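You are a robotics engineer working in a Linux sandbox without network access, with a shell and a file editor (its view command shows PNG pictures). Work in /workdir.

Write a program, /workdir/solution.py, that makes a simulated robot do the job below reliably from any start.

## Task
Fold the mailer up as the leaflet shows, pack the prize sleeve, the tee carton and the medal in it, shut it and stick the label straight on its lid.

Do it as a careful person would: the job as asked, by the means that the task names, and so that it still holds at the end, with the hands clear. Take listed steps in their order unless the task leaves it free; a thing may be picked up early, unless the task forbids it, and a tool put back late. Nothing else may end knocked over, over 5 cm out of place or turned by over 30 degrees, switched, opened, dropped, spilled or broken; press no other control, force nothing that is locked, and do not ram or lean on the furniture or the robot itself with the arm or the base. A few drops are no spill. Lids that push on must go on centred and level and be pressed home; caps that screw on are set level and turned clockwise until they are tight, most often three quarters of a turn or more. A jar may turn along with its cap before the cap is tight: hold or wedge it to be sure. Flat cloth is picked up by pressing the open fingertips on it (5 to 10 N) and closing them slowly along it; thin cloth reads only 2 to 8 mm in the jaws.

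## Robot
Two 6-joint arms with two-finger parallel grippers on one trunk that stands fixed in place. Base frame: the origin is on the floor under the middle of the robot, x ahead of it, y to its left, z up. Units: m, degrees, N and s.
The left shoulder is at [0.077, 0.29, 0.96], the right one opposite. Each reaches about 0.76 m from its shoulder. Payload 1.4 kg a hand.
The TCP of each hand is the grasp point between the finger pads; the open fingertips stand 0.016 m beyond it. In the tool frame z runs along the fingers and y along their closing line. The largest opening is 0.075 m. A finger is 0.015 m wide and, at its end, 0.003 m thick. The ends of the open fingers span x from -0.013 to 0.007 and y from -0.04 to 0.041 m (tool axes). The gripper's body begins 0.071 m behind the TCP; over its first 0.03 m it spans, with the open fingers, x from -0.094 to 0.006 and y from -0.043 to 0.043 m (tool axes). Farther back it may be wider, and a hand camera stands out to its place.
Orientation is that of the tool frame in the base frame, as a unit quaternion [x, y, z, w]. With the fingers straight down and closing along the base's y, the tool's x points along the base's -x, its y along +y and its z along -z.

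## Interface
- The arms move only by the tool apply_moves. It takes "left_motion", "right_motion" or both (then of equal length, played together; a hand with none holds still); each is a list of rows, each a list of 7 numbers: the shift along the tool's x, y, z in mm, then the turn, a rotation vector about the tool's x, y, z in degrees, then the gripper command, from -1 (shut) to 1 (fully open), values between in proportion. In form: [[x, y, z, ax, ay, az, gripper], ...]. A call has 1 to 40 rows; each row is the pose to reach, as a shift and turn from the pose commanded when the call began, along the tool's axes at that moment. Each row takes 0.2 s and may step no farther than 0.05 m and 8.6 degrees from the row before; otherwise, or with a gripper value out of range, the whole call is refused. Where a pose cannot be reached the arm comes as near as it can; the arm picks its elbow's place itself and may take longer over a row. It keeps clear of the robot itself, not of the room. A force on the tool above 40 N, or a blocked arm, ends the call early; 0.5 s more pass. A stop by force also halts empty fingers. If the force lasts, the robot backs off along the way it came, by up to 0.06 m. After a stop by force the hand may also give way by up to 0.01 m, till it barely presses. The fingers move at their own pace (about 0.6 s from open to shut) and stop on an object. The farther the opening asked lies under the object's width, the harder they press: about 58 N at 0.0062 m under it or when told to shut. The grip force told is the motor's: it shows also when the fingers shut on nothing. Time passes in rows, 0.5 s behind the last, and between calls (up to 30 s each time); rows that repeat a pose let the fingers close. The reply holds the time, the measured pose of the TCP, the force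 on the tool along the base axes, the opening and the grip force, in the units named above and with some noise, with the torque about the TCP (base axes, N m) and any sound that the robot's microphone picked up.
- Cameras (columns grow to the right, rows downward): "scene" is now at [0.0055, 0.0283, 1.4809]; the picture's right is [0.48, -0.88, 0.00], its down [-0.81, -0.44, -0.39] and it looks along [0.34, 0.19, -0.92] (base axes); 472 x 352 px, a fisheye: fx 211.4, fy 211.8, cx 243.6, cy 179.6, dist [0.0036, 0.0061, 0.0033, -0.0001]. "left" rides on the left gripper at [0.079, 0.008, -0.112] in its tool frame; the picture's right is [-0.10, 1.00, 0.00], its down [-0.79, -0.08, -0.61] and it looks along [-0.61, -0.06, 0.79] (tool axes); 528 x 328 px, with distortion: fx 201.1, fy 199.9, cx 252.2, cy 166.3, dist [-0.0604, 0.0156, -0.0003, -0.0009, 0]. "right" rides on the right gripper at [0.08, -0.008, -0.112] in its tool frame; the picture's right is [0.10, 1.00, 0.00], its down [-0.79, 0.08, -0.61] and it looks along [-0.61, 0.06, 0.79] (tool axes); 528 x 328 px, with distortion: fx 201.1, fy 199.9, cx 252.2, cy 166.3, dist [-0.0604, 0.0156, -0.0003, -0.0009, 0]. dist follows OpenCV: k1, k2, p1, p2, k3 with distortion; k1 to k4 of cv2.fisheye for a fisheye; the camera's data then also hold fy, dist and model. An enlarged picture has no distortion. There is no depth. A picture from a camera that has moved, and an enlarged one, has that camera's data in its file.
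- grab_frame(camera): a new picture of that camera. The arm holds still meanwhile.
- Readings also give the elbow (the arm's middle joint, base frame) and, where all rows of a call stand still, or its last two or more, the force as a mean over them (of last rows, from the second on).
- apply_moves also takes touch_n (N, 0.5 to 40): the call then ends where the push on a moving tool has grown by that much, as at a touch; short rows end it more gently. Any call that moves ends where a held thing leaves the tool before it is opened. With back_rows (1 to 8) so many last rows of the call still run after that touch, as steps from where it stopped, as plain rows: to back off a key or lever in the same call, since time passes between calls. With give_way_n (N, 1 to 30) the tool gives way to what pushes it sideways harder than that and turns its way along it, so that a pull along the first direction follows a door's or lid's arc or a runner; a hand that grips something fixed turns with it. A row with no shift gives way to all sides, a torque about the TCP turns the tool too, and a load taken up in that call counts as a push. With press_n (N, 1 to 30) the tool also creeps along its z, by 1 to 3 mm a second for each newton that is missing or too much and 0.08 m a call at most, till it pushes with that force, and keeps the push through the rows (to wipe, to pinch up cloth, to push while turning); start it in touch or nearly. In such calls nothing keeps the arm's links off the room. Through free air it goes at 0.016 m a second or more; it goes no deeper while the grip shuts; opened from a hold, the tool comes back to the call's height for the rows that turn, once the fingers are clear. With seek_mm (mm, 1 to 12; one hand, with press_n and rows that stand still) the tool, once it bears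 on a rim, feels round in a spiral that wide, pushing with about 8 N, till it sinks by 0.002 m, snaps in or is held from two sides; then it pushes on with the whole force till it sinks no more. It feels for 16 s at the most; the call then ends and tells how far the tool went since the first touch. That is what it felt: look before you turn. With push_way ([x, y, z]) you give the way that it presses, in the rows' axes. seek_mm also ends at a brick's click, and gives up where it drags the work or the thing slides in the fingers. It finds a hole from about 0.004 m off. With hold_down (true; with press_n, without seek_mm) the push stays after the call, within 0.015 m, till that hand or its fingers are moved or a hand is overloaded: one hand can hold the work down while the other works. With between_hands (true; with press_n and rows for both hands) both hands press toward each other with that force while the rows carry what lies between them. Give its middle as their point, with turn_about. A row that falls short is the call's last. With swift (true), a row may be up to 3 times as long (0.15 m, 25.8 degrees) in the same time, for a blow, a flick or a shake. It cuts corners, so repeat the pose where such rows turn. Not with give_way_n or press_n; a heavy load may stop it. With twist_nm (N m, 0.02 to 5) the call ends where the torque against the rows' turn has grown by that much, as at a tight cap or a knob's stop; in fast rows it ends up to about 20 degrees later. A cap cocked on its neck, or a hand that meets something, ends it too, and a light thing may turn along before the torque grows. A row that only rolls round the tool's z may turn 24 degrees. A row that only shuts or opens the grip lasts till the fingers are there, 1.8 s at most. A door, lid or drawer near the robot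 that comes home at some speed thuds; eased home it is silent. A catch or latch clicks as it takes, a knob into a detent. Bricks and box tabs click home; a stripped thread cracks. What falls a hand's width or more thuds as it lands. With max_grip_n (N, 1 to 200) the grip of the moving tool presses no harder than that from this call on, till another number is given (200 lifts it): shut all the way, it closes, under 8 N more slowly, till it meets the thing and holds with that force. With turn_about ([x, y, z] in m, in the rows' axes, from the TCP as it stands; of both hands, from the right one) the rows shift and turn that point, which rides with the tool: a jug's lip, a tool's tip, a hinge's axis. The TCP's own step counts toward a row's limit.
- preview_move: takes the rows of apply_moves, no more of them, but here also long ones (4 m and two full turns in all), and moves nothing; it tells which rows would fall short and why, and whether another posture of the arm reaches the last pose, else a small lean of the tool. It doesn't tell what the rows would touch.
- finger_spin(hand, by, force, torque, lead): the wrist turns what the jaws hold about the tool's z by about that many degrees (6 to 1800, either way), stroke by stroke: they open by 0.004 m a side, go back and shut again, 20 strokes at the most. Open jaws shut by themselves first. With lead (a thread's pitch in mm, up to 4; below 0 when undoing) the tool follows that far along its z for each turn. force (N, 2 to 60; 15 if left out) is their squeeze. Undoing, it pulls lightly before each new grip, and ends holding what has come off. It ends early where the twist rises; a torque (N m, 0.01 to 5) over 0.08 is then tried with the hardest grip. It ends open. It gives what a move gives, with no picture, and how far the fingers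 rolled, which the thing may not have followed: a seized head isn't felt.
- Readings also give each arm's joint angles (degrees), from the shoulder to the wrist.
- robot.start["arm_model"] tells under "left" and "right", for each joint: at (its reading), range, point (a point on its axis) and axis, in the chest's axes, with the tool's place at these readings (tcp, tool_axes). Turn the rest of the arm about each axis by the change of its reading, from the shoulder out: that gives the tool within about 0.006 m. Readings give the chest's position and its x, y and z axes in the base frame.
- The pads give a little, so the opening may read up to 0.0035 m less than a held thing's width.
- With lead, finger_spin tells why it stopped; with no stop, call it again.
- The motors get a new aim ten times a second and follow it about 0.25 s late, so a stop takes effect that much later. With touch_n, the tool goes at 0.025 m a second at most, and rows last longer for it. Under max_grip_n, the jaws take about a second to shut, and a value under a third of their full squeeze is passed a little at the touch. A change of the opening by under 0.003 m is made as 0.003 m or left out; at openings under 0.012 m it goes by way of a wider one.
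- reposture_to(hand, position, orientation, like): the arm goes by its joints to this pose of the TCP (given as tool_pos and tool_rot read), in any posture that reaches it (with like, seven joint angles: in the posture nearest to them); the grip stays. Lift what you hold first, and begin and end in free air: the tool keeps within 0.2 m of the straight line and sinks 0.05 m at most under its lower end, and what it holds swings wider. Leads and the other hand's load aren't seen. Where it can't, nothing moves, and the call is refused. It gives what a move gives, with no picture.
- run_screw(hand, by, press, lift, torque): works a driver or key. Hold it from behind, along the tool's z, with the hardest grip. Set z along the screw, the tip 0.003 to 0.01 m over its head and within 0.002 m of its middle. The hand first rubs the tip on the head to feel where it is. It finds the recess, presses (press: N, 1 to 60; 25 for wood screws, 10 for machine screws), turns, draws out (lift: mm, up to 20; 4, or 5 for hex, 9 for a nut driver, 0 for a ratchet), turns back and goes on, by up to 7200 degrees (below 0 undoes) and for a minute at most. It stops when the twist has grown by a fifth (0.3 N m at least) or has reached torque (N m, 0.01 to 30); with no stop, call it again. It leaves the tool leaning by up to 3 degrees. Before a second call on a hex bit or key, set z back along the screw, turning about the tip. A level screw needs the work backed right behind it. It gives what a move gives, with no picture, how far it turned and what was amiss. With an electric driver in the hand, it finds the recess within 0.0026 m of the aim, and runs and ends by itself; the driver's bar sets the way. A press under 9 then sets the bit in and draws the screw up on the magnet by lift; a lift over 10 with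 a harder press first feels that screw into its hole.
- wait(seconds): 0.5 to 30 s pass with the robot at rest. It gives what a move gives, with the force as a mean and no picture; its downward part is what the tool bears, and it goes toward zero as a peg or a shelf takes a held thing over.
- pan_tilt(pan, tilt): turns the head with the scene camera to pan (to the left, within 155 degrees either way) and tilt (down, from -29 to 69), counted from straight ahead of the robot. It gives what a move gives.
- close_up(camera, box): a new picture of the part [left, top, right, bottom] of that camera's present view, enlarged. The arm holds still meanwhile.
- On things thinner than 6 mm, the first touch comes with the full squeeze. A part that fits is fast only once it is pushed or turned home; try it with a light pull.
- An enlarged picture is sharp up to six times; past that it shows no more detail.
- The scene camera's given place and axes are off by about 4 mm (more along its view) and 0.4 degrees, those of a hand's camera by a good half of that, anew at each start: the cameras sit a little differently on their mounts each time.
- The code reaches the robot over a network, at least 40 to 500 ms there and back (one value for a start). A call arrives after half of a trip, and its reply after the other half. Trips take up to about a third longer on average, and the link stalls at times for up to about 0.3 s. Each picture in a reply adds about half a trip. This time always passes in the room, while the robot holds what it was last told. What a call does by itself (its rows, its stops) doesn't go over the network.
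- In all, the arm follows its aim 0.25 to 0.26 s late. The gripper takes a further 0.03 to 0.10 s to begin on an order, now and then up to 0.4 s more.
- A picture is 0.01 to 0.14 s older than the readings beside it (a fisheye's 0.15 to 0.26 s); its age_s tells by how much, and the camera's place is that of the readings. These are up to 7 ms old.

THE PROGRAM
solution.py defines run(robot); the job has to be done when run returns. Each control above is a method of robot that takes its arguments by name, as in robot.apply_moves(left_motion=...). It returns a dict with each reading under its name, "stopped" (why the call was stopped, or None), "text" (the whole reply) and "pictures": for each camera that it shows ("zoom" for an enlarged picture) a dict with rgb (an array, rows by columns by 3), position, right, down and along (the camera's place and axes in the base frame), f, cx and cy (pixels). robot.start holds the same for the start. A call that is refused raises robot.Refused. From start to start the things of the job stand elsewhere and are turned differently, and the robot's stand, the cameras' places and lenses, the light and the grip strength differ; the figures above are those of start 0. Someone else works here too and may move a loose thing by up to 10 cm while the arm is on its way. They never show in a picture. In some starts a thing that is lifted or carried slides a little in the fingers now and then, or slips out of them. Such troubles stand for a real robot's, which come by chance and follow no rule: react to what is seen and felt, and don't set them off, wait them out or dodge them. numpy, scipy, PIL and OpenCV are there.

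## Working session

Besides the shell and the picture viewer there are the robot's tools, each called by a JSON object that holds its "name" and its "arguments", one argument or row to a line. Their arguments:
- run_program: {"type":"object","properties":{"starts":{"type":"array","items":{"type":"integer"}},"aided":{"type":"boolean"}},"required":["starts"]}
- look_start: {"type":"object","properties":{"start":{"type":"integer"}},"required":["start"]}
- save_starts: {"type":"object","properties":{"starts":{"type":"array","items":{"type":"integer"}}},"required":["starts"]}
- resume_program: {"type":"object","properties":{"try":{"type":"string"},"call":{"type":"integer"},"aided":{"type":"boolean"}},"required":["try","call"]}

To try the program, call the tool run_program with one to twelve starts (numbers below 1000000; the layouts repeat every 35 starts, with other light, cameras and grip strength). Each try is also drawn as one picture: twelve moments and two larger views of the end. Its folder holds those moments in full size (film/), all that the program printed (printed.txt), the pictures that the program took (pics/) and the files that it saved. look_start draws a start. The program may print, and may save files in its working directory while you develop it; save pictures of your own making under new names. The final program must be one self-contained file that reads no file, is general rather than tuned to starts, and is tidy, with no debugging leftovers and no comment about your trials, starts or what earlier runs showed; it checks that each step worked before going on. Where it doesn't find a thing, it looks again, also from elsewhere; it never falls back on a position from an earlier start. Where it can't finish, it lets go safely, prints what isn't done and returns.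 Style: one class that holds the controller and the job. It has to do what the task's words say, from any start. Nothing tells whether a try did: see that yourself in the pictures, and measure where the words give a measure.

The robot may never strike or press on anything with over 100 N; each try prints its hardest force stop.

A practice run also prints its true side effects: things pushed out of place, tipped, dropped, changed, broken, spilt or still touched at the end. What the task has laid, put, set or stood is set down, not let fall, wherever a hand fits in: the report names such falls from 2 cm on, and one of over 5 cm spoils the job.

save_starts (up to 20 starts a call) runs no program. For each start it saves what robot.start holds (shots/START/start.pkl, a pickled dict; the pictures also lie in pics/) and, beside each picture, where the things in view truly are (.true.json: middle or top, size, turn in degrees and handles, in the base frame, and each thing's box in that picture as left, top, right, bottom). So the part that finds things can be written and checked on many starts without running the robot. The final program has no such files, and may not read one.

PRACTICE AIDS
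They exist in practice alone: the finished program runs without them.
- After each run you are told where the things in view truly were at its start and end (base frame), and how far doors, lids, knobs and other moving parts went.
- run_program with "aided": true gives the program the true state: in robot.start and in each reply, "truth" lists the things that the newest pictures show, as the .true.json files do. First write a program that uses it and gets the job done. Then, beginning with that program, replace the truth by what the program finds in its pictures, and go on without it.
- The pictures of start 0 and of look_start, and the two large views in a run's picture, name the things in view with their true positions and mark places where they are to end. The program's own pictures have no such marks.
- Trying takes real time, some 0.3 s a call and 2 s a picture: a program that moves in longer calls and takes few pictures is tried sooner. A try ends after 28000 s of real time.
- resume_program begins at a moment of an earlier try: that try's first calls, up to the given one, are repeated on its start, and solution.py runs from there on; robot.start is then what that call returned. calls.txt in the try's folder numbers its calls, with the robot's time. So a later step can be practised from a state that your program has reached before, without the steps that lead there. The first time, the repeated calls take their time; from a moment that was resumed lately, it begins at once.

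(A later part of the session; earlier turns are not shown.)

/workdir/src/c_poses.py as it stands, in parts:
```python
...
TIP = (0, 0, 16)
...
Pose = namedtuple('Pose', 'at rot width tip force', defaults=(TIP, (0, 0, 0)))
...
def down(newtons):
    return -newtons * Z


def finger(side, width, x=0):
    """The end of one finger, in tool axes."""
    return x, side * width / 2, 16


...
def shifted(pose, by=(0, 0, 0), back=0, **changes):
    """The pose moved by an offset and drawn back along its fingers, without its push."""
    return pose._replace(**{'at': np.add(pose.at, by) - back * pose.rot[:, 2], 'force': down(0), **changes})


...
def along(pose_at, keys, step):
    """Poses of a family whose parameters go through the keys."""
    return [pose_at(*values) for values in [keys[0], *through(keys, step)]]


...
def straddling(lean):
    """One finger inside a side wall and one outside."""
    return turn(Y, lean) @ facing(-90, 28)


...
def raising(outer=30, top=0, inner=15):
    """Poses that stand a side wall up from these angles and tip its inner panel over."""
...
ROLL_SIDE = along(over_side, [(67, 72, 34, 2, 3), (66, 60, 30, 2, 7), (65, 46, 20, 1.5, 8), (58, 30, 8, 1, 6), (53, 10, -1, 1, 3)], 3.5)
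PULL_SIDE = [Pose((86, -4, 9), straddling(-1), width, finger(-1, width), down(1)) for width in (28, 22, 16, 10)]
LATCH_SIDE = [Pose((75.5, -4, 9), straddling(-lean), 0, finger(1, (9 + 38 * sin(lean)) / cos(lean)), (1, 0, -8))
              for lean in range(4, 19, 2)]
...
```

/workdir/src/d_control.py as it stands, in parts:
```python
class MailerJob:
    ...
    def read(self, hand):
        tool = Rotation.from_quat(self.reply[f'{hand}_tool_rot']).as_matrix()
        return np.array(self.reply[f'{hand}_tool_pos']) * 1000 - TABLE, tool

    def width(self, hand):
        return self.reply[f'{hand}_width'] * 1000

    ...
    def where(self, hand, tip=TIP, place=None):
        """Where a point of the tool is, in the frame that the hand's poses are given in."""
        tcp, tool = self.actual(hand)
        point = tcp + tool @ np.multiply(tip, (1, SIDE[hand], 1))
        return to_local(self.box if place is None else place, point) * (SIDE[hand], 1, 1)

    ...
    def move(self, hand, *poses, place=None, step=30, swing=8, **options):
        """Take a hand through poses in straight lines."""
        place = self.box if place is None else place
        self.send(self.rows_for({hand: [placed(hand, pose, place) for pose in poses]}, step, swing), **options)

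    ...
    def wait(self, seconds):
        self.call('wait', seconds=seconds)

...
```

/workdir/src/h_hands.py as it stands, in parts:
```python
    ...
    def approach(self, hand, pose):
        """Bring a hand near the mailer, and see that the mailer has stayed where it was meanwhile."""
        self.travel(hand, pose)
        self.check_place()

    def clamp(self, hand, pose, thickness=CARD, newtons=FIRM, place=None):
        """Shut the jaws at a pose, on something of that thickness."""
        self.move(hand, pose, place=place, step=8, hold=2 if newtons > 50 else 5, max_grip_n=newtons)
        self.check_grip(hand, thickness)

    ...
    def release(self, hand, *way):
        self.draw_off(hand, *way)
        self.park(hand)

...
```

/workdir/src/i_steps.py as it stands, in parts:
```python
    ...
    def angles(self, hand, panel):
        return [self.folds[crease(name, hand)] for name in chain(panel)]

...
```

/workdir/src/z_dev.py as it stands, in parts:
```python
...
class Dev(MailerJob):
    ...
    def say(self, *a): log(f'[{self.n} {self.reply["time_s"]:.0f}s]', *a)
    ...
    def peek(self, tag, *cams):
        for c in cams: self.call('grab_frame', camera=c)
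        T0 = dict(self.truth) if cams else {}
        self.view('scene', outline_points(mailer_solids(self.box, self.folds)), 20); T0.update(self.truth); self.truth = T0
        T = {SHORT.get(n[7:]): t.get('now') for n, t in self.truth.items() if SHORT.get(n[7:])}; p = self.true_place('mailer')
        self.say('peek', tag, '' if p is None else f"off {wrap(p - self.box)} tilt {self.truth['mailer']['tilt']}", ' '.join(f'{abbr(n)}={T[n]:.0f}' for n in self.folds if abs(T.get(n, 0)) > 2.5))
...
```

```bash
cd /workdir; f() { awk -v a=$2 -v b=$3 '{n=substr($1,2)+0} n>=a && n<=b' runs/084_start$1/log.txt | grep -v " grip \|STEP\|FAILED" | sed 's/[LR][fb]e=[0-9()-]* *//g; s/tilt 0//; s/  */ /g; s/(the read.*//' | cut -c1-170; }; echo 35; f 35 322 411; echo 56; f 56 275 366;
```

```text
35
[330 820s] watch [435.4 -0.6 -84.4] m0.93 err [3.4 4.4 0.6] F=88 B=76 Li=7 Lw=-6
[342 847s] watch [435.3 -0.5 -84.4] m0.93 err [3.3 4.5 0.6] F=88 B=76 Li=11 Lw=-6
[345 854s] ! fold_side>lift>move stopped in row 11 (left hand): the force on the tool passed its limit at 40 N 
[350 866s] watch [436.4 -0.1 -84.5] m0.95 err [3.4 4.9 0.5] F=87 B=76 Lt=4(0) Li=8(16) Lw=-6
[358 882s] watch [432.8 -0.2 -84.4] m0.94 err [2.8 4.8 0.6] F=88 B=75 Lt=4 Li=8 Lw=-6
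[361 889s] ! fold_side>lift>move stopped in row 11 (left hand): the force on the tool passed its limit at 40 N 
[366 901s] watch [434. 0.9 -84.3] m0.96 err [ 3. 4.9 -0.3] F=87 B=76 Lt=4(0) Li=8(16) Lw=-6
[374 916s] watch [430.8 0.9 -84.4] m0.94 err [2.8 4.9 0.6] F=89 B=75 Lt=5 Li=8 Lw=-6
[384 942s] watch [432.6 1.3 -84.6] m0.96 err [3.6 4.3 0.4] F=87 B=75 Lo=28 Lt=4 Li=17 Lw=-5
[391 953s] watch [433.4 1.6 -85. ] m0.93 err [3.4 3.6 0. ] F=88 B=89 Lo=27 Li=15 Lw=-6
[397 974s] ! fold_side>move stopped in row 6 (left hand): the held thing left the tool; the commanded pose is now the measured one
[405 993s] watch [444.1 -4.4 -85. ] m0.77 err [3.1 4.6 0. ] F=86 B=82 T=6 Lo=50 Lt=70(34) Li=46 Lw=-8
[411 1007s] watch [443.9 -4.6 -85.1] m0.94 err [ 2.9 4.4 -0.1] F=86 B=81 Lo=50 Lt=70(34) Li=46 Lw=-6
[411 1007s] END real 1387 cpu 57
56
[280 666s] watch [423.7 39.8 -83.9] m0.95 err [ 0.7 -5.2 0.1] F=87 B=66(64) Ri=4(0) Lw=-7 Rw=70
[292 691s] watch [423.5 40.1 -83.9] m0.95 err [ 0.5 -4.9 0.1] F=88 B=66 Li=8 Lw=-7 Rw=70
[295 698s] ! fold_side>lift>move stopped in row 11 (left hand): the force on the tool passed its limit at 40 N 
[300 709s] watch [425.4 40.4 -84.1] m0.97 err [ 1.4 -4.6 -0.1] F=87 B=67 Lt=5(0) Li=5(10) Ri=4 Lw=-7 Rw=69
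[308 723s] watch [425.1 40.2 -84.3] m0.95 err [ 0.1 -4.8 0.7] F=88 B=67 Lt=5 Li=5 Lw=-7 Rw=69
[319 747s] watch [425.2 40.4 -84.3] m0.96 err [ 0.2 -4.6 0.7] F=88 B=66 Lt=5 Li=10 Lw=-7 Rw=69
[322 754s] ! fold_side>lift>move stopped in row 11 (left hand): the force on the tool passed its limit at 40 N 
[327 766s] watch [426.9 41. -84.5] m0.98 err [ 0.9 -5. 0.5] F=87 B=67 Lt=5(-0) Li=10(16) Lw=-6 Rw=69
[335 780s] watch [426.5 39.5 -84.4] m0.95 err [ 0.5 -4.5 0.6] F=87 B=67 Lt=5 Li=10 Lw=-7 Rw=69
[345 805s] watch [427.5 41.3 -84.5] m0.97 err [ 1.5 -4.7 0.5] F=86 B=68 Lo=32 Lt=5(1) Li=17 Lw=-6 Rw=69
[351 815s] watch [428.2 40.6 -83.6] m0.93 err [ 1.2 -4.4 0.4] F=87 B=88 Lo=33 Lt=4 Li=16 Lw=-5 Rw=69
[363 848s] ! fold_side>move stopped in row 2 (left hand): the force on the tool passed its limit at 40 N 
[366 854s] watch [429.5 47.1 -85. ] m0.84 err [ 1.5 -4.9 -0. ] F=86 B=82 Lo=49(52) Lt=88(31) Li=23(80) Lw=-5 Rw=70
```

```bash
cd /workdir; for s in 35 56 63 61 38 45 52 68; do n=$(grep -m1 "fold_side>clamp>move" runs/084_start$s/moves.txt | cut -d' ' -f1); echo "-- $s $(grep -m1 'click' runs/084_start$s/log.txt | cut -c1-12) $(awk -v n=$n '{k=substr($1,2)+0} k<n && /watch/{l=$0} END{print l}' runs/084_start$s/log.txt | sed 's/  */ /g' | cut -c12-110)"; awk -v n=$n '($1>=n-3 && $1<=n+4) && !/release/' runs/084_start$s/moves.txt | sed 's/fold_side>//; s/ r tip.*//; s/lag [^w]*//; s/  */ /g'; done
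```

```text
-- 35  watch [433.4 1.6 -85. ] m0.93 err [3.4 3.6 0. ] tilt 0 F=88 B=89 Lo=27 Li=15 Lfe=85 Rfe=86 Lbe=84(8
396 move l tip [69.4 -9.4 7.3] w 34.2 F [-2. 0. 2.]
397 move l tip [79.8 -6.5 7.3] w 10.6 F [-0. 0. -0.]
398 move l tip [80.4 -6.7 7.1] w 10.2 F [ 2. -0. 0.]
399 clamp>move l tip [79.7 -7.6 7.5] w 8.6 F [-0. -1. -1.]
402 move l tip [64.9 -3.2 19.6] w 10.2 F [-3. 3. 13.]
403 move l tip [80.4 -8.8 84.1] w 60.3 F [-1. -0. -1.]
-- 56  watch [428.2 40.6 -83.6] m0.93 err [ 1.2 -4.4 0.4] tilt 0 F=87 B=88 Lo=33 Lt=4 Li=16 Lfe=87 Rfe=86 
355 move l tip [ 77.5 -14.8 31.2] w 26.9 F [ 0. -1. 2.]
356 move l tip [ 68.6 -11.6 7.1] w 33.3 F [-1. 0. 1.]
357 move l tip [79.1 -9.4 7.1] w 12.6 F [-1. 1. -1.]
358 clamp>move l tip [80.9 -8.7 8. ] w 8.8 F [ 1. 0. -1.]
362 move l tip [69.4 -4.8 17.4] w 12.6 F [-1. 2. 11.]
-- 63  watch [418.9 -59.5 -89.9] m0.93 err [2.9 3.5 0.1] tilt 0 F=88 B=90 Lo=29 Li=15 Lfe=86 Rfe=86 Lbe=85
324 move l tip [ 77. -14. 29.2] w 25.3 F [ 2. -2. 2.]
325 move l tip [ 67.7 -14.2 5.9] w 34.4 F [-0. 0. 2.]
326 move l tip [77.2 -9.9 5.2] w 14.8 F [-2. 1. 4.]
327 clamp>move l tip [79. -9.5 6.6] w 10.4 F [-3. 3. 0.]
330 move l tip [70.4 -7.1 16.4] w 13.2 F [-3. 4. 10.]
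331 move l tip [ 81.5 -10.1 82. ] w 59.6 F [-1. 0. -2.]
-- 61  watch [437.8 1.9 -84.8] m0.95 err [ 2.8 -1.1 0.2] tilt 0 F=87 B=90 Lo=28 Li=15 Lfe=86 Rfe=85 Lbe=84
366 move l tip [ 77.7 -16.5 28. ] w 25.5 F [ 1. -2. 1.]
367 move l tip [ 70.4 -12.6 6.6] w 32.9 F [-1. 1. 2.]
368 move l tip [ 81.1 -11.5 6.7] w 10.9 F [-1. 0. 2.]
369 clamp>move l tip [ 81.6 -11.2 7.3] w 8.8 F [-1. 2. 1.]
372 move l tip [67.9 -5.8 19.8] w 10.5 F [-4. 5. 14.]
373 move l tip [80.1 -8.2 84.4] w 59.8 F [ 2. -0. -1.]
-- 38 [315 789s]   watch [402.8 103.4 -91.1] m0.94 err [-8.2 -1.6 -0.1] tilt 0 F=88 B=89 Lo=29 Li=13 Lfe=87 Rfe=86 Lbe
309 move l tip [ 68. -18.6 6. ] w 33.1 F [-3. 2. 4.]
310 move l tip [ 77.8 -12.3 7.2] w 9.9 F [ 0. -0. 1.]
311 move l tip [ 79.6 -11.5 7.1] w 9.9 F [-1. -1. 1.]
312 clamp>move l tip [ 79.4 -11. 7.4] w 9.0 F [-2. 2. -1.]
315 move l tip [67.8 -7.1 11.3] w 13.3 F [-1. 3. 11.]
316 move l tip [ 81.4 -11.7 83.4] w 60.3 F [-1. 0. -1.]
-- 45 [387 1018s]  watch [420.2 43.7 -84.1] m0.94 err [-0.8 3.7 -0.1] tilt 0 F=88 B=89 Lo=28 Li=13 Lfe=86 Rfe=86 Lbe=8
386 move l tip [ 68.6 -10.3 8.5] w 33.4 F [0. 1. 0.]
387 move l tip [80.3 -7.5 7.7] w 9.6 F [ 0. -0. -0.]
388 move l tip [81. -6.7 7.2] w 9.6 F [ 0. -1. -0.]
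389 clamp>move l tip [79.5 -7.4 7.7] w 8.6 F [-0. -0. -2.]
392 move l tip [68.3 -5.5 15.6] w 12.5 F [-2. 4. 11.]
393 move l tip [80.8 -8.5 85.7] w 60.0 F [-1. 0. -1.]
-- 52 [337 824s]   watch [408.5 -14.8 -96. ] m0.93 err [-0.5 7.2 0. ] tilt 0 F=87 B=89 Lo=29 Li=13 Lfe=88 Rfe=85 Lbe=8
331 move l tip [68.7 -9.2 8.3] w 33.8 F [-1. 1. 1.]
332 move l tip [79.5 -4.8 8.5] w 9.3 F [-0. 0. 0.]
333 move l tip [78.9 -5.9 8.3] w 9.3 F [-1. 1. 0.]
334 clamp>move l tip [79.4 -5.2 9.2] w 8.6 F [-0. 0. -0.]
337 move l tip [68.3 0.3 15.8] w 13.2 F [-0. 2. 10.]
338 move l tip [ 79.8 -10. 83. ] w 60.0 F [ 0. 1. -1.]
-- 68 [313 714s]   watch [422.9 116.9 -86.1] m0.94 err [-1.1 7.9 -0.1] tilt 1 F=87 B=90 Lo=28 Li=12 Lfe=88 Rfe=85 Lbe=
307 move l tip [ 66.4 -16.8 5.8] w 32.8 F [-2. 1. 4.]
308 move l tip [ 77.4 -11.2 6.8] w 10.4 F [ 1. -2. -1.]
309 move l tip [79.2 -9.7 6.6] w 9.6 F [-0. -1. -1.]
310 clamp>move l tip [78.7 -9.4 6.8] w 8.8 F [-1. 0. 0.]
313 move l tip [65.3 -5.7 10.3] w 14.0 F [-1. 3. 12.]
314 move l tip [79.8 -9.6 85.3] w 60.0 F [ 2. -1. -0.]
```

```bash
cd /workdir; for d in runs/074_* runs/081* runs/084_*; do for n in $(grep "fold_side>clamp>move" $d/moves.txt | grep -v "w 0.0" | cut -d' ' -f1); do echo "${d#runs/} clamp $n w$(grep "^$n " $d/moves.txt | grep -o 'w [0-9.]*' | tr -d 'w\n') click $(grep click $d/log.txt | awk -v n=$n '{k=substr($1,2)+0} k>n-6&&k<n+8{printf "%d ",k-n}') latch $(awk -v n=$n '$1>=n+3 && $1<=n+4 && !/release/' $d/moves.txt | head -1| sed 's/fold_side>move//; s/lag [^w]*//; s/  */ /g') $(awk -v n=$n '{k=substr($1,2)+0} k<n && /watch/{p=l;l=$0} END{print p}' $d/log.txt | grep -o 'F=.* B=[0-9]*')"; done; done; grep -h click runs/084_start45/log.txt | cut -c1-200
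```

```text
074_start0 clamp 346 w 8.6 click 3  latch 349 l tip [64.2 -3.8 14.1] w 12.0 F [-1. 3. 10.] F=88 B=75
074_start12 clamp 294 w 7.3 click  latch 297 l tip [52.1 54.8 66.1] w 0.0 F [0. 0. 0.] F=87 B=76
074_start19 clamp 314 w 8.6 click 3  latch 317 l tip [63.5 -0.4 14.7] w 12.5 F [-2. 3. 11.] F=87 B=76
074_start19 clamp 354 w 8.8 click -1  latch 357 r tip [69. -4.6 17.6] w 12.2 F [-2. -3. 11.] F=89 B=89
074_start3 clamp 323 w 8.7 click  latch 326 l tip [66.6 -7.8 12. ] w 13.3 F [-2. 3. 11.] F=87 B=76
074_start5 clamp 310 w 7.5 click  latch 313 l tip [51.5 62.9 66.8] w 1.0 F [ 0. -0. 2.] F=87 B=76
074_start7 clamp 293 w 8.8 click -1  latch 296 l tip [61.1 -3.9 15.7] w 11.7 F [-1. 3. 10.] F=87 B=76
074_start7 clamp 333 w 8.8 click 0  latch 336 r tip [71. -6.4 17.4] w 12.4 F [-0. -3. 11.] F=88 B=89
084_start35 clamp 399 w 8.6 1.9 click  latch 402 l tip [64.9 -3.2 19.6] w 10.2 F [-3. 3. 13.] F=87 B=75
084_start38 clamp 312 w 9.0 2.0 click 3  latch 315 l tip [67.8 -7.1 11.3] w 13.3 F [-1. 3. 11.] F=88 B=75
084_start38 clamp 364 w 2.6 8.7 click  latch  F=87 B=90
084_start38 clamp 387 w 2.6 8.7 click  latch  F=88 B=89
084_start38 clamp 412 w 2.6 8.4 click  latch 415 r tip [73.7 -8.3 19.8] w 12.8 F [-3. -5. 12.] F=89 B=90
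084_start45 clamp 389 w 8.6 2.4 click -2  latch 392 l tip [68.3 -5.5 15.6] w 12.5 F [-2. 4. 11.] F=87 B=66
084_start52 clamp 334 w 8.6 2.0 click 3  latch 337 l tip [68.3 0.3 15.8] w 13.2 F [-0. 2. 10.] F=87 B=78
084_start52 clamp 392 w 2.5 8.7 click 3  latch 395 r tip [66.2 -2.8 15.8] w 11.8 F [-1. -5. 12.] F=89 B=89
084_start56 clamp 358 w 8.8 2.1 click  latch 362 l tip [69.4 -4.8 17.4] w 12.6 F [-1. 2. 11.] F=86 B=68
084_start61 clamp 369 w 8.8 2.1 click  latch 372 l tip [67.9 -5.8 19.8] w 10.5 F [-4. 5. 14.] F=87 B=76
084_start63 clamp 327 w 10.4 2.1 click  latch 330 l tip [70.4 -7.1 16.4] w 13.2 F [-3. 4. 10.] F=87 B=77
084_start68 clamp 310 w 8.8 2.0 click 3  latch 313 l tip [65.3 -5.7 10.3] w 14.0 F [-1. 3. 12.] F=87 B=76
084_start68 clamp 353 w 2.4 8.8 click 0  latch 356 r tip [74.1 -8. 17.8] w 12.0 F [-2. -6. 12.] F=88 B=89
[387 1018s]   ! fold_side>move heard: click
```

```bash
cd /workdir; grep -n "watch" runs/084_start61/log.txt | awk '{print $1,$2}' | tail -9 | tr '\n' ' '; cat > src/x5.py <<'E'
def _run(self):
    hand, holder = 'left', 'right'
    def pk(t):
        self.peek(t, holder, hand); self.say('   tip', self.where(hand, self.aim[hand][3] * (1, -1, 1)), f'w {self.width(hand):.1f}', self.reply[hand + '_ft_force'])
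    path = raising(*self.angles(hand, 'inner'))
    self.approach(hand, shifted(path[0], (45, 0, 60)))
    self.move(hand, shifted(path[0], (35, 0, 10)), *path, step=20, hold=1); pk('raise')
    for a, b in ((0, 5), (5, 10), (10, 15), (15, 99)):
        self.move(hand, *ROLL_SIDE[a:b], step=10, swing=3, hold=1); pk(f'roll{b}')
    self.move(hand, *PULL_SIDE[:3], hold=2, max_grip_n=45); pk('pull16')
    self.move(hand, *PULL_SIDE[3:], hold=2, max_grip_n=45); pk('pull10')
    wall = Pose((80, -4, 9), straddling(-1), 0)
    self.clamp(hand, wall, 9, 20); pk('clamp')
    self.release(holder, 26, 25, 60); pk('released')
    self.move(hand, *LATCH_SIDE, hold=3); pk('latch')
Dev.run = _run
E
dev/mk from=084_61:362 x=x5.py
```

```text
95:[335 788s] 96:[346 812s] 99:[356 837s] 102:[362 847s] 104:[375 883s] 109:[383 897s] 110:[386 904s] 113:[392 914s] 114:[402 942s] 
```

{"name": "resume_program", "arguments": {
  "try": "084_start61",
  "call": 362,
  "aided": true
}}

```text
start 61: the program ran to its end; ended at 885 s after 43 calls; force stops 1, the hardest at 40 N; side effects: pz box is still touched; pz box left side is still touched; pz box left inner is still touched; pz box front is still touched; picture: runs/085_start61/film.png
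truly, at the start (base frame, m): mailer middle [0.493, 0.099, 0.741], turned 55.0 degrees; prize sleeve middle [0.476, 0.328, 0.761], turned -128.0 degrees; mailer inside top [0.489, 0.102, 0.743], turned 55.0 degrees; tee carton middle [0.322, 0.353, 0.749], turned -156.0 degrees; medal middle [0.46, -0.233, 0.749], turned 72.0 degrees; label middle [0.595, -0.072, 0.804], turned -79.0 degrees; mailer lid middle [0.367, 0.188, 0.741], turned to -0.0 degrees (shut 90.0, open 0.0); mailer right lid wing middle [0.421, 0.264, 0.741], turned to 0.0 degrees (shut 90.0, open 0.0); mailer tuck flap middle [0.309, 0.23, 0.741], turned to -0.0 degrees (shut 90.0, open 0.0); mailer left inner wall middle [0.391, -0.043, 0.741], turned to -0.0 degrees (shut 90.0, open 0.0); mailer left wall top middle [0.409, -0.018, 0.741], turned to -0.0 degrees (shut 90.0, open 0.0); mailer back wall middle [0.429, 0.144, 0.741], turned to -0.0 degrees (shut 90.0, open 0.0); mailer right back ear middle [0.489, 0.226, 0.741], turned to 0.0 degrees (shut 90.0, open 0.0); mailer left outer wall middle [0.428, 0.008, 0.741], turned to -0.0 degrees (shut 90.0, open 0.0); mailer left lid wing middle [0.314, 0.113, 0.741], turned to 0.0 degrees (shut 90.0, open 0.0); mailer left back ear middle [0.372, 0.061, 0.741], turned to 0.0 degrees (shut 90.0, open 0.0)
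truly, at the end (base frame, m): mailer middle [0.451, -0.01, 0.75], turned -86.0 degrees; prize sleeve middle [0.562, 0.462, 0.761], turned -150.0 degrees; mailer inside top [0.455, -0.009, 0.751], turned -86.0 degrees; tee carton middle [0.341, 0.483, 0.749], turned -151.0 degrees; medal middle [0.452, -0.337, 0.749], turned 60.0 degrees; label middle [0.595, -0.072, 0.804], turned -79.0 degrees; mailer left front ear middle [0.416, 0.065, 0.786], turned to 89.9 degrees (shut 90.0, open 0.0); mailer left outer wall middle [0.445, 0.07, 0.786], turned to 90.5 degrees (shut 90.0, open 0.0); mailer left inner wall middle [0.445, 0.064, 0.789], turned to 118.2 degrees (shut 90.0, open 0.0); mailer left wall top middle [0.445, 0.064, 0.816], turned to 61.5 degrees (shut 90.0, open 0.0); mailer front wall middle [0.401, -0.016, 0.778], turned to 86.7 degrees (shut 90.0, open 0.0); mailer back wall middle [0.5, -0.009, 0.778], turned to 89.8 degrees (shut 90.0, open 0.0); mailer left lid wing middle [0.496, 0.076, 0.863], turned to -2.7 degrees (shut 90.0, open 0.0); mailer lid middle [0.502, -0.016, 0.854], turned to -1.0 degrees (shut 90.0, open 0.0); mailer right front ear middle [0.428, -0.096, 0.77], turned to 84.9 degrees (shut 90.0, open 0.0); mailer right back ear middle [0.486, -0.094, 0.768], turned to 78.2 degrees (shut 90.0, open 0.0)
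truly, parts that move: mailer lid turns from 90 (shut) to 0 (open) degrees: -0 at the start, -3.2 to 2.3 on the way, -1 at the end; mailer right lid wing turns from 90 (shut) to 0 (open) degrees: 0 at the start, 0 to 0.7 on the way, 0.7 at the end; mailer tuck flap turns from 90 (shut) to 0 (open) degrees: -0 at the start, -0 to -0 on the way, 0 at the end; mailer left inner wall turns from 90 (shut) to 0 (open) degrees: -0 at the start, -0.1 to 137.2 on the way, 118.2 at the end; mailer left wall top turns from 90 (shut) to 0 (open) degrees: -0 at the start, -0.4 to 61.5 on the way, 61.5 at the end; mailer back wall turns from 90 (shut) to 0 (open) degrees: -0 at the start, -0.1 to 138.1 on the way, 89.8 at the end; mailer right back ear turns from 90 (shut) to 0 (open) degrees: 0 at the start, -1.3 to 137.6 on the way, 78.2 at the end; mailer left outer wall turns from 90 (shut) to 0 (open) degrees: -0 at the start, -3.7 to 90.5 on the way, 90.5 at the end
```

```bash
cd /workdir; sed 's/R[a-z]*=[0-9()-]* *//g; s/  */ /g' runs/085_start61/log.txt | cut -c1-150
```

```text
[368 858s] peek raise off [-1.9 2. 0.3] tilt 0 Lo=90 Lt=18 Li=44 Lfe=90 Lbe=90 Lw=-3
[368 858s] tip [62.6 -3.9 78.4] w 35.7 [-1.3, 1.0, 3.5]
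[372 860s] peek roll5 off [-1.9 2. 0.3] tilt 0 Lo=83 Lt=18 Li=111 Lfe=88 Lbe=89 
[372 860s] tip [65.7 -8.8 53.2] w 32.9 [0.8, -0.9, 2.2]
[376 863s] peek roll10 off [-1.9 2. 0.3] tilt 0 Lo=90 Lt=18 Li=137 Lfe=90 Lbe=90 
[376 863s] tip [ 65. -15.6 33.4] w 24.5 [0.7, -1.1, 1.1]
[380 866s] peek roll15 off [-1.9 2. -0.7] tilt 0 Lo=90 Lt=18 Li=137 Lfe=90 Lbe=90 
[380 866s] tip [ 57.2 -18.1 19.2] w 27.6 [1.0, -0.1, 1.1]
[384 868s] peek roll99 off [ 1.1 4. -2.7] tilt 0 F=87 Lo=89 Lt=14 Li=134 Lfe=89 Lbe=89 
[384 868s] tip [ 52.9 -13. 6. ] w 33.9 [-1.6, 1.5, 2.3]
[388 870s] peek pull16 off [ 2.1 3. -2.7] tilt 0 Lo=90 Lt=43 Li=127 Lfe=90 Lbe=90 
[388 870s] tip [ 86.7 -11.2 7. ] w 17.1 [-0.2, 0.1, 3.2]
[392 872s] peek pull10 off [ 2.1 3. -2.7] tilt 0 Lo=90 Lt=55 Li=122 Lfe=90 Lbe=90 
[392 872s] tip [ 86.5 -10.9 6.9] w 10.9 [0.1, 0.8, 3.0]
[393 874s] grip clamp>check_grip left 8.8
[396 874s] peek clamp off [ 2.1 3. -2.7] tilt 0 Lo=90 Lt=59 Li=121 Lfe=90 Lbe=90 
[396 874s] tip [ 81.6 -11.1 7.1] w 8.8 [-0.8, 0.9, -0.5]
[401 881s] peek released off [ 6.1 3. -1.7] tilt 1 F=87 B=90 Lo=90 Lt=60 Li=120 Lfe=90 Lbe=90 Lw=-3
[401 881s] tip [81. -8.1 8. ] w 8.8 [-1.3, 0.3, 0.5]
[405 885s] peek latch off [ 14.1 -11. -1.7] tilt 6 F=87 B=90 Lo=90 Lt=62 Li=118 Lfe=90 Lbe=90 Lw=-3
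[405 885s] tip [55.2 -5.3 17.9] w 10.1 [-3.2, 4.8, 13.0]
```

```bash
cd /workdir; cat > src/x5.py <<'E'
def _run(self):
    hand, holder = 'left', 'right'
    def pk(t):
        self.peek(t, holder, hand); self.say('   tip', self.where(hand), f'w {self.width(hand):.1f}', self.reply[hand + '_ft_force'], self.reply[hand + '_finger_force'])
    path = raising(*self.angles(hand, 'inner'))
    self.approach(hand, shifted(path[0], (45, 0, 60)))
    self.move(hand, shifted(path[0], (35, 0, 10)), *path, step=20, hold=1)
    roll = along(over_side, [(67, 72, 34, 2, 3), (66, 60, 30, 2, 6), (65, 46, 20, 1.5, 6), (60, 30, 4, 1, 3)], 3.5)
    self.move(hand, *roll, step=10, swing=3, hold=1); pk('roll')
    self.move(hand, *[Pose((86, -4, 28), straddling(-1), width, finger(-1, width), down(1)) for width in (22, 16)], hold=1, max_grip_n=45); pk('pull16')
    self.move(hand, Pose((80, -4, 28), straddling(-2), 0), hold=5, max_grip_n=9); pk('clamp')
    for f in (10, 16, 22, 27):
        self.move(hand, Pose((80, -4, 22), straddling(-3), 0, TIP, down(f)), hold=2, step=3); pk(f'push{f}')
Dev.run = _run
E
dev/mk from=084_61:362 x=x5.py
```

```text
(no output)
```

{"name": "resume_program", "arguments": {
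  "try": "084_start61",
  "call": 362,
  "aided": true
}}

```text
start 61: the program ran to its end; ended at 876 s after 31 calls; force stops 0; side effects: pz box is still touched; pz box right back ear is still touched; pz box left side is still touched; pz box left inner is still touched; picture: runs/086_start61/film.png
truly, at the start (base frame, m): mailer middle [0.493, 0.099, 0.741], turned 55.0 degrees; prize sleeve middle [0.476, 0.328, 0.761], turned -128.0 degrees; mailer inside top [0.489, 0.102, 0.743], turned 55.0 degrees; tee carton middle [0.322, 0.353, 0.749], turned -156.0 degrees; medal middle [0.46, -0.233, 0.749], turned 72.0 degrees; label middle [0.595, -0.072, 0.804], turned -79.0 degrees; mailer lid middle [0.367, 0.188, 0.741], turned to -0.0 degrees (shut 90.0, open 0.0); mailer right lid wing middle [0.421, 0.264, 0.741], turned to 0.0 degrees (shut 90.0, open 0.0); mailer tuck flap middle [0.309, 0.23, 0.741], turned to -0.0 degrees (shut 90.0, open 0.0); mailer left inner wall middle [0.391, -0.043, 0.741], turned to -0.0 degrees (shut 90.0, open 0.0); mailer left wall top middle [0.409, -0.018, 0.741], turned to -0.0 degrees (shut 90.0, open 0.0); mailer back wall middle [0.429, 0.144, 0.741], turned to -0.0 degrees (shut 90.0, open 0.0); mailer right back ear middle [0.489, 0.226, 0.741], turned to 0.0 degrees (shut 90.0, open 0.0); mailer left outer wall middle [0.428, 0.008, 0.741], turned to -0.0 degrees (shut 90.0, open 0.0); mailer left lid wing middle [0.314, 0.113, 0.741], turned to 0.0 degrees (shut 90.0, open 0.0); mailer left back ear middle [0.372, 0.061, 0.741], turned to 0.0 degrees (shut 90.0, open 0.0)
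truly, at the end (base frame, m): mailer middle [0.436, 0.004, 0.741], turned -85.0 degrees; prize sleeve middle [0.562, 0.462, 0.761], turned -150.0 degrees; mailer inside top [0.44, 0.004, 0.743], turned -85.0 degrees; medal middle [0.452, -0.337, 0.749], turned 60.0 degrees; label middle [0.595, -0.072, 0.804], turned -79.0 degrees; mailer left front ear middle [0.4, 0.081, 0.77], turned to 90.0 degrees (shut 90.0, open 0.0); mailer left outer wall middle [0.429, 0.086, 0.77], turned to 90.4 degrees (shut 90.0, open 0.0); mailer left inner wall middle [0.429, 0.08, 0.774], turned to 119.0 degrees (shut 90.0, open 0.0); mailer right back ear middle [0.471, -0.077, 0.769], turned to 79.7 degrees (shut 90.0, open 0.0); mailer right front ear middle [0.413, -0.08, 0.77], turned to 85.0 degrees (shut 90.0, open 0.0); mailer left wall top middle [0.429, 0.083, 0.8], turned to 60.5 degrees (shut 90.0, open 0.0); mailer right outer wall middle [0.445, -0.108, 0.742], turned to 1.0 degrees (shut 90.0, open 0.0); mailer right lid wing middle [0.493, -0.085, 0.846], turned to 0.7 degrees (shut 90.0, open 0.0); mailer right wall top middle [0.448, -0.14, 0.742], turned to -0.1 degrees (shut 90.0, open 0.0); mailer front wall middle [0.386, -0.001, 0.77], turned to 86.9 degrees (shut 90.0, open 0.0); mailer back wall middle [0.485, 0.008, 0.77], turned to 89.8 degrees (shut 90.0, open 0.0)
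truly, parts that move: mailer lid turns from 90 (shut) to 0 (open) degrees: -0 at the start, -1 to -0 on the way, -1 at the end; mailer right lid wing turns from 90 (shut) to 0 (open) degrees: 0 at the start, 0 to 0.7 on the way, 0.7 at the end; mailer tuck flap turns from 90 (shut) to 0 (open) degrees: -0 at the start, -0 to -0 on the way, 0 at the end; mailer left inner wall turns from 90 (shut) to 0 (open) degrees: -0 at the start, -0 to 137.7 on the way, 119 at the end; mailer left wall top turns from 90 (shut) to 0 (open) degrees: -0 at the start, -0 to 60.5 on the way, 60.5 at the end; mailer back wall turns from 90 (shut) to 0 (open) degrees: -0 at the start, -0 to 89.8 on the way, 89.8 at the end; mailer right back ear turns from 90 (shut) to 0 (open) degrees: 0 at the start, 0 to 80.5 on the way, 79.7 at the end; mailer left outer wall turns from 90 (shut) to 0 (open) degrees: -0 at the start, -0 to 90.5 on the way, 90.4 at the end
```

```bash
cd /workdir; sed 's/R[a-z]*=[0-9()-]* *//g; s/  */ /g' runs/086_start61/log.txt | cut -c1-150
```

```text
[369 863s] peek roll off [-1.9 2. -0.7] tilt 0 F=87 Lo=90 Lt=16 Li=138 Lfe=90 Lbe=90 
[369 863s] tip [ 71.3 -11.2 25.2] w 25.2 [-0.2, -0.1, 1.3] 0.9
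[373 865s] peek pull16 off [-0.9 3. -0.7] tilt 0 F=87 Lo=90 Lt=38 Li=129 Lfe=90 
[373 865s] tip [76.5 -8.3 24.9] w 16.4 [-0.8, 0.4, 0.2] 8.8
[377 867s] peek clamp off [ 0.1 3. -1.7] tilt 1 F=87 Lo=90 Lt=43 Li=127 Lfe=90 
[377 867s] tip [78.2 -6.5 27.9] w 14.7 [-0.8, 0.7, -1.4] 6.4
[381 870s] peek push10 off [-0.9 3. -0.7] tilt 0 F=87 Lo=90 Lt=54 Li=123 Lfe=90 
[381 870s] tip [ 79.1 -12.3 12.9] w 12.3 [1.9, -1.3, 3.9] 5.6
[385 872s] peek push16 off [-0.9 3. -0.7] tilt 0 F=87 Lo=90 Lt=60 Li=120 Lfe=90 
[385 872s] tip [ 81.4 -17.8 4.1] w 9.5 [1.8, -0.7, 6.8] 6.4
[389 874s] peek push22 off [-0.9 3. -0.7] tilt 0 F=87 Lo=90 Lt=60 Li=119 Lfe=90 
[389 874s] tip [ 81.9 -19.9 2.2] w 9.5 [3.6, -1.5, 13.5] 6.8
[393 876s] peek push27 off [-0.9 3. -0.7] tilt 0 F=87 Lo=90 Lt=60 Li=119 Lfe=90 
[393 876s] tip [ 82.4 -22.2 0.2] w 9.5 [2.9, -1.1, 18.4] 6.9
```

```bash
cd /workdir; python3 - <<'E'
s=open('src/x5.py').read()
a=s.index("    self.move(hand, *[Pose((86"); 
s=s[:a]+'''    self.move(hand, *[Pose((86, -2, 26), straddling(-1), width, finger(-1, width), down(1)) for width in (22, 16)], hold=1, max_grip_n=45)
    self.move(hand, Pose((80, -2, 26), straddling(-2), 0), hold=5, max_grip_n=18); pk('clamp')
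    for f in (10, 16, 22, 28):
        self.move(hand, Pose((80, -2, 25), straddling(-3), 0, TIP, down(f)), hold=2, step=3); pk(f'push{f}')
    self.wait(3); pk('wait')
    self.move(hand, Pose((80, -2, 25), straddling(-12), 0, TIP, down(24)), hold=2, swing=3); pk('lean')
Dev.run = _run
'''
open('src/x5.py','w').write(s)
E
dev/mk from=084_61:362 x=x5.py
```

```text
(no output)
```

{"name": "resume_program", "arguments": {
  "try": "084_start61",
  "call": 362,
  "aided": true
}}

```text
start 61: the program ran to its end; ended at 885 s after 38 calls; force stops 0; side effects: pz box right back ear is still touched; pz box left side is still touched; pz box left inner is still touched; picture: runs/087_start61/film.png
truly, at the start (base frame, m): mailer middle [0.493, 0.099, 0.741], turned 55.0 degrees; prize sleeve middle [0.476, 0.328, 0.761], turned -128.0 degrees; mailer inside top [0.489, 0.102, 0.743], turned 55.0 degrees; tee carton middle [0.322, 0.353, 0.749], turned -156.0 degrees; medal middle [0.46, -0.233, 0.749], turned 72.0 degrees; label middle [0.595, -0.072, 0.804], turned -79.0 degrees; mailer lid middle [0.367, 0.188, 0.741], turned to -0.0 degrees (shut 90.0, open 0.0); mailer right lid wing middle [0.421, 0.264, 0.741], turned to 0.0 degrees (shut 90.0, open 0.0); mailer tuck flap middle [0.309, 0.23, 0.741], turned to -0.0 degrees (shut 90.0, open 0.0); mailer left inner wall middle [0.391, -0.043, 0.741], turned to -0.0 degrees (shut 90.0, open 0.0); mailer left wall top middle [0.409, -0.018, 0.741], turned to -0.0 degrees (shut 90.0, open 0.0); mailer back wall middle [0.429, 0.144, 0.741], turned to -0.0 degrees (shut 90.0, open 0.0); mailer right back ear middle [0.489, 0.226, 0.741], turned to 0.0 degrees (shut 90.0, open 0.0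); mailer left outer wall middle [0.428, 0.008, 0.741], turned to -0.0 degrees (shut 90.0, open 0.0); mailer left lid wing middle [0.314, 0.113, 0.741], turned to 0.0 degrees (shut 90.0, open 0.0); mailer left back ear middle [0.372, 0.061, 0.741], turned to 0.0 degrees (shut 90.0, open 0.0)
truly, at the end (base frame, m): mailer middle [0.438, 0.003, 0.741], turned -87.0 degrees; prize sleeve middle [0.562, 0.462, 0.761], turned -150.0 degrees; mailer inside top [0.442, 0.003, 0.743], turned -87.0 degrees; tee carton middle [0.341, 0.483, 0.749], turned -151.0 degrees; medal middle [0.452, -0.337, 0.749], turned 60.0 degrees; label middle [0.595, -0.072, 0.804], turned -79.0 degrees; mailer left front ear middle [0.404, 0.081, 0.77], turned to 90.0 degrees (shut 90.0, open 0.0); mailer left inner wall middle [0.433, 0.08, 0.774], turned to 116.6 degrees (shut 90.0, open 0.0); mailer left outer wall middle [0.433, 0.086, 0.77], turned to 90.4 degrees (shut 90.0, open 0.0); mailer right back ear middle [0.471, -0.079, 0.768], turned to 79.1 degrees (shut 90.0, open 0.0); mailer left wall top middle [0.433, 0.083, 0.8], turned to 63.1 degrees (shut 90.0, open 0.0); mailer right front ear middle [0.414, -0.08, 0.77], turned to 85.0 degrees (shut 90.0, open 0.0); mailer right outer wall middle [0.445, -0.109, 0.742], turned to 0.7 degrees (shut 90.0, open 0.0); mailer right lid wing middle [0.492, -0.086, 0.846], turned to 0.7 degrees (shut 90.0, open 0.0); mailer right wall top middle [0.447, -0.14, 0.742], turned to -0.1 degrees (shut 90.0, open 0.0); mailer front wall middle [0.388, 0.0, 0.77], turned to 87.0 degrees (shut 90.0, open 0.0)
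truly, parts that move: mailer lid turns from 90 (shut) to 0 (open) degrees: -0 at the start, -1 to -0 on the way, -1 at the end; mailer right lid wing turns from 90 (shut) to 0 (open) degrees: 0 at the start, 0 to 0.7 on the way, 0.7 at the end; mailer tuck flap turns from 90 (shut) to 0 (open) degrees: -0 at the start, -0 to -0 on the way, 0 at the end; mailer left inner wall turns from 90 (shut) to 0 (open) degrees: -0 at the start, -0 to 138.1 on the way, 116.6 at the end; mailer left wall top turns from 90 (shut) to 0 (open) degrees: -0 at the start, -0 to 63.1 on the way, 63.1 at the end; mailer back wall turns from 90 (shut) to 0 (open) degrees: -0 at the start, -0 to 89.1 on the way, 89.1 at the end; mailer right back ear turns from 90 (shut) to 0 (open) degrees: 0 at the start, 0 to 81 on the way, 79.1 at the end; mailer left outer wall turns from 90 (shut) to 0 (open) degrees: -0 at the start, -0 to 90.5 on the way, 90.4 at the end
```

```bash
cd /workdir; sed 's/R[a-z]*=[0-9()-]* *//g; s/L[fb]e=[0-9]*//g; s/  */ /g' runs/087_start61/log.txt | cut -c1-150
```

```text
[366 861s] ! move stopped in row 11 (left hand): the held thing left the tool; the commanded pose is now the measured one
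[370 864s] peek roll off [-0.9 2. -0.7] tilt 0 F=87 Lo=90 Lt=14 Li=138 
[370 864s] tip [ 70.5 -12.4 24.1] w 27.3 [-1.2, -0.2, 1.6] 0.3
[371 866s] ! move stopped in row 3 (left hand): the held thing left the tool; the commanded pose is now the measured one
[376 870s] peek clamp off [ 2.1 3. -2.7] tilt 0 F=87 Lo=90 Lt=55 Li=122 
[376 870s] tip [79.6 -6.2 26.4] w 10.1 [-1.1, 1.0, 0.3] 11.5
[380 872s] peek push10 off [ 1.1 2. -2.7] tilt 0 F=87 Lo=90 Lt=59 Li=121 
[380 872s] tip [ 79.5 -10. 22. ] w 8.8 [-0.7, 3.3, 10.4] 28.7
[384 874s] peek push16 off [ 1.1 2. -2.7] tilt 0 F=87 Lo=90 Lt=59 Li=120 
[384 874s] tip [ 80.7 -11.5 20.4] w 8.8 [-0.3, 1.6, 15.6] 29.0
[388 876s] peek push22 off [ 1.1 2. -2.7] tilt 0 F=87 Lo=90 Lt=60 Li=120 
[388 876s] tip [ 81.8 -14. 18.2] w 8.8 [0.3, 1.3, 19.9] 29.1
[392 878s] peek push28 off [ 1.1 2. -2.7] tilt 0 F=87 Lo=90 Lt=60 Li=119 
[392 878s] tip [ 82.9 -17. 12.8] w 9.1 [1.6, 1.0, 24.7] 29.3
[396 882s] peek wait off [ 1.1 2. -2.7] tilt 0 F=87 Lo=90 Lt=60 Li=119 
[396 882s] tip [ 82.9 -17.1 12.8] w 9.1 [1.1, 0.6, 23.7] 29.0
[400 885s] peek lean off [ 1.1 2. -2.7] tilt 0 F=87 Lo=90 Lt=63 Li=117 
[400 885s] tip [ 80.5 -13.2 18. ] w 13.6 [0.1, 2.2, 22.9] 20.7
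```

```bash
cd /workdir && wc -l src/*.py && ls dev runs | head -150 | tr '\n' ' ' && cat dev/mk && cat dev/x5.py
```

```text
   296 src/a_base.py
   176 src/b_vision.py
   207 src/c_poses.py
   234 src/d_control.py
    55 src/e_calib.py
    93 src/f_look.py
    98 src/g_plan.py
   173 src/h_hands.py
   342 src/i_steps.py
    22 src/x2.py
    17 src/x3.py
     3 src/x4.py
    16 src/x5.py
    89 src/z_dev.py
  1821 total
dev: S.py U.py armfit.py bodyfit.py cal12.py cam.py dry.py dry2.py dry3.py e1.py e10.py e11.py e12.py e13.py e14.py e15.py e16.py e17.py e18.py e19.py e2.py e20.py e21.py e22.py e23.py e24.py e25.py e26.py e27.py e28.py e29.py e3.py e30.py e31.py e32.py e33.py e34.py e35.py e36.py e37.py e38.py e39.py e4.py e40.py e41.py e42.py e43.py e43d.py e44.py e45.py e46.py e5.py e6.py e7.py e8.py e9.py ed.py fitarm.py fitarm2.py fitarm3.py fitarm4.py keep kfit.py kin.py kin2.py ks.py lagfit.py lay.py lay2.py lg lib0.py lib1.py lib2.py mk mk2 mkcal.py model.py mont.py o1.py olddef pairs.py pnp.py pnp12.pkl pnp14.pkl pnp18.pkl q1.py q2.py selffit.py selffit2.py selffit3.py selffit4.py selffit5.py show.py t_app.py t_find.py t_find35.py t_kin.py t_meas.py t_plan.py t_watch.py track.py  runs: 002_start1 004_start1 005_start12 006_start12 007_start12 007_start14 007_start18 008_start12 009_start12 010_start12 011_start12 012_start12 013_start12 014_start12 015_start12 016_start12 017_start12 018_start12 019_start12 020_start12 021_start12 022_start12 023_start12 024_start12 025_start12 026_start12 027_start12 027_start14 028_start12 029_start12 030_start12 031_start12 032_start12 033_start12 034_start12 035_start12 036_start12 037_start12 038_start12 039_start12 040_start12 041_start12 042_start12 043_start12 044_start12 045_start12 #!/usr/bin/env python3
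# usage: mk [stop=N] [tries=N] [from=RUN_START:CALL[:STOP[:tag]],...] [x=file]
import sys,glob,os,pickle,zlib,base64
a=dict(x.split('=') for x in sys.argv[1:])
s=''.join(open(f).read() for f in sorted(glob.glob('/workdir/src/[a-w]_*.py')))+open('/workdir/src/z_dev.py').read()
if 'x' in a: s+=open('/workdir/src/'+a['x']).read()
s+=f"def run(robot):\n    j = Dev(robot)\n    j.STOP, j.TRIES = {a.get('stop',99)}, {a.get('tries',99)}\n"
un=lambda f:pickle.loads(zlib.decompress(base64.b64decode(open(f).read())))
for item in a['from'].split(',') if 'from' in a else []:
    r,c,stop,tag=(item.split(':')+['',''])[:4]; c=int(c); d='/workdir/runs/'+(r if os.path.isdir('/workdir/runs/'+r) else r.replace('_','_start'))
    f=[f for f in sorted(glob.glob(d+'/ck_*.b64')) if int(f[-8:-4])<=c][-1]; st=un(f)
    if int(f[-8:-4])!=c: st.update(pickle.load(open(f'{d}/p_{c:04d}.pkl','rb'))['state'])
    t=[float(l.split()[1]) for l in open(d+'/calls.txt') if l.split()[0]==str(c)][0]
    s+=f"    if abs(robot.start['time_s'] - {t}) < 0.6:\n        j.restore({base64.b64encode(zlib.compress(pickle.dumps(st)))!r}); j.STOP = {stop or 'j.STOP'}; Dev.TAG = {tag!r}\n"
if 'from' in a: s+="    assert j.n or robot.start['time_s'] < 1, robot.start['time_s']\n"
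s+="    j.run()\n"
open('/workdir/solution.py','w').write(s); compile(s,'s','exec')cat: dev/x5.py: No such file or directory
```

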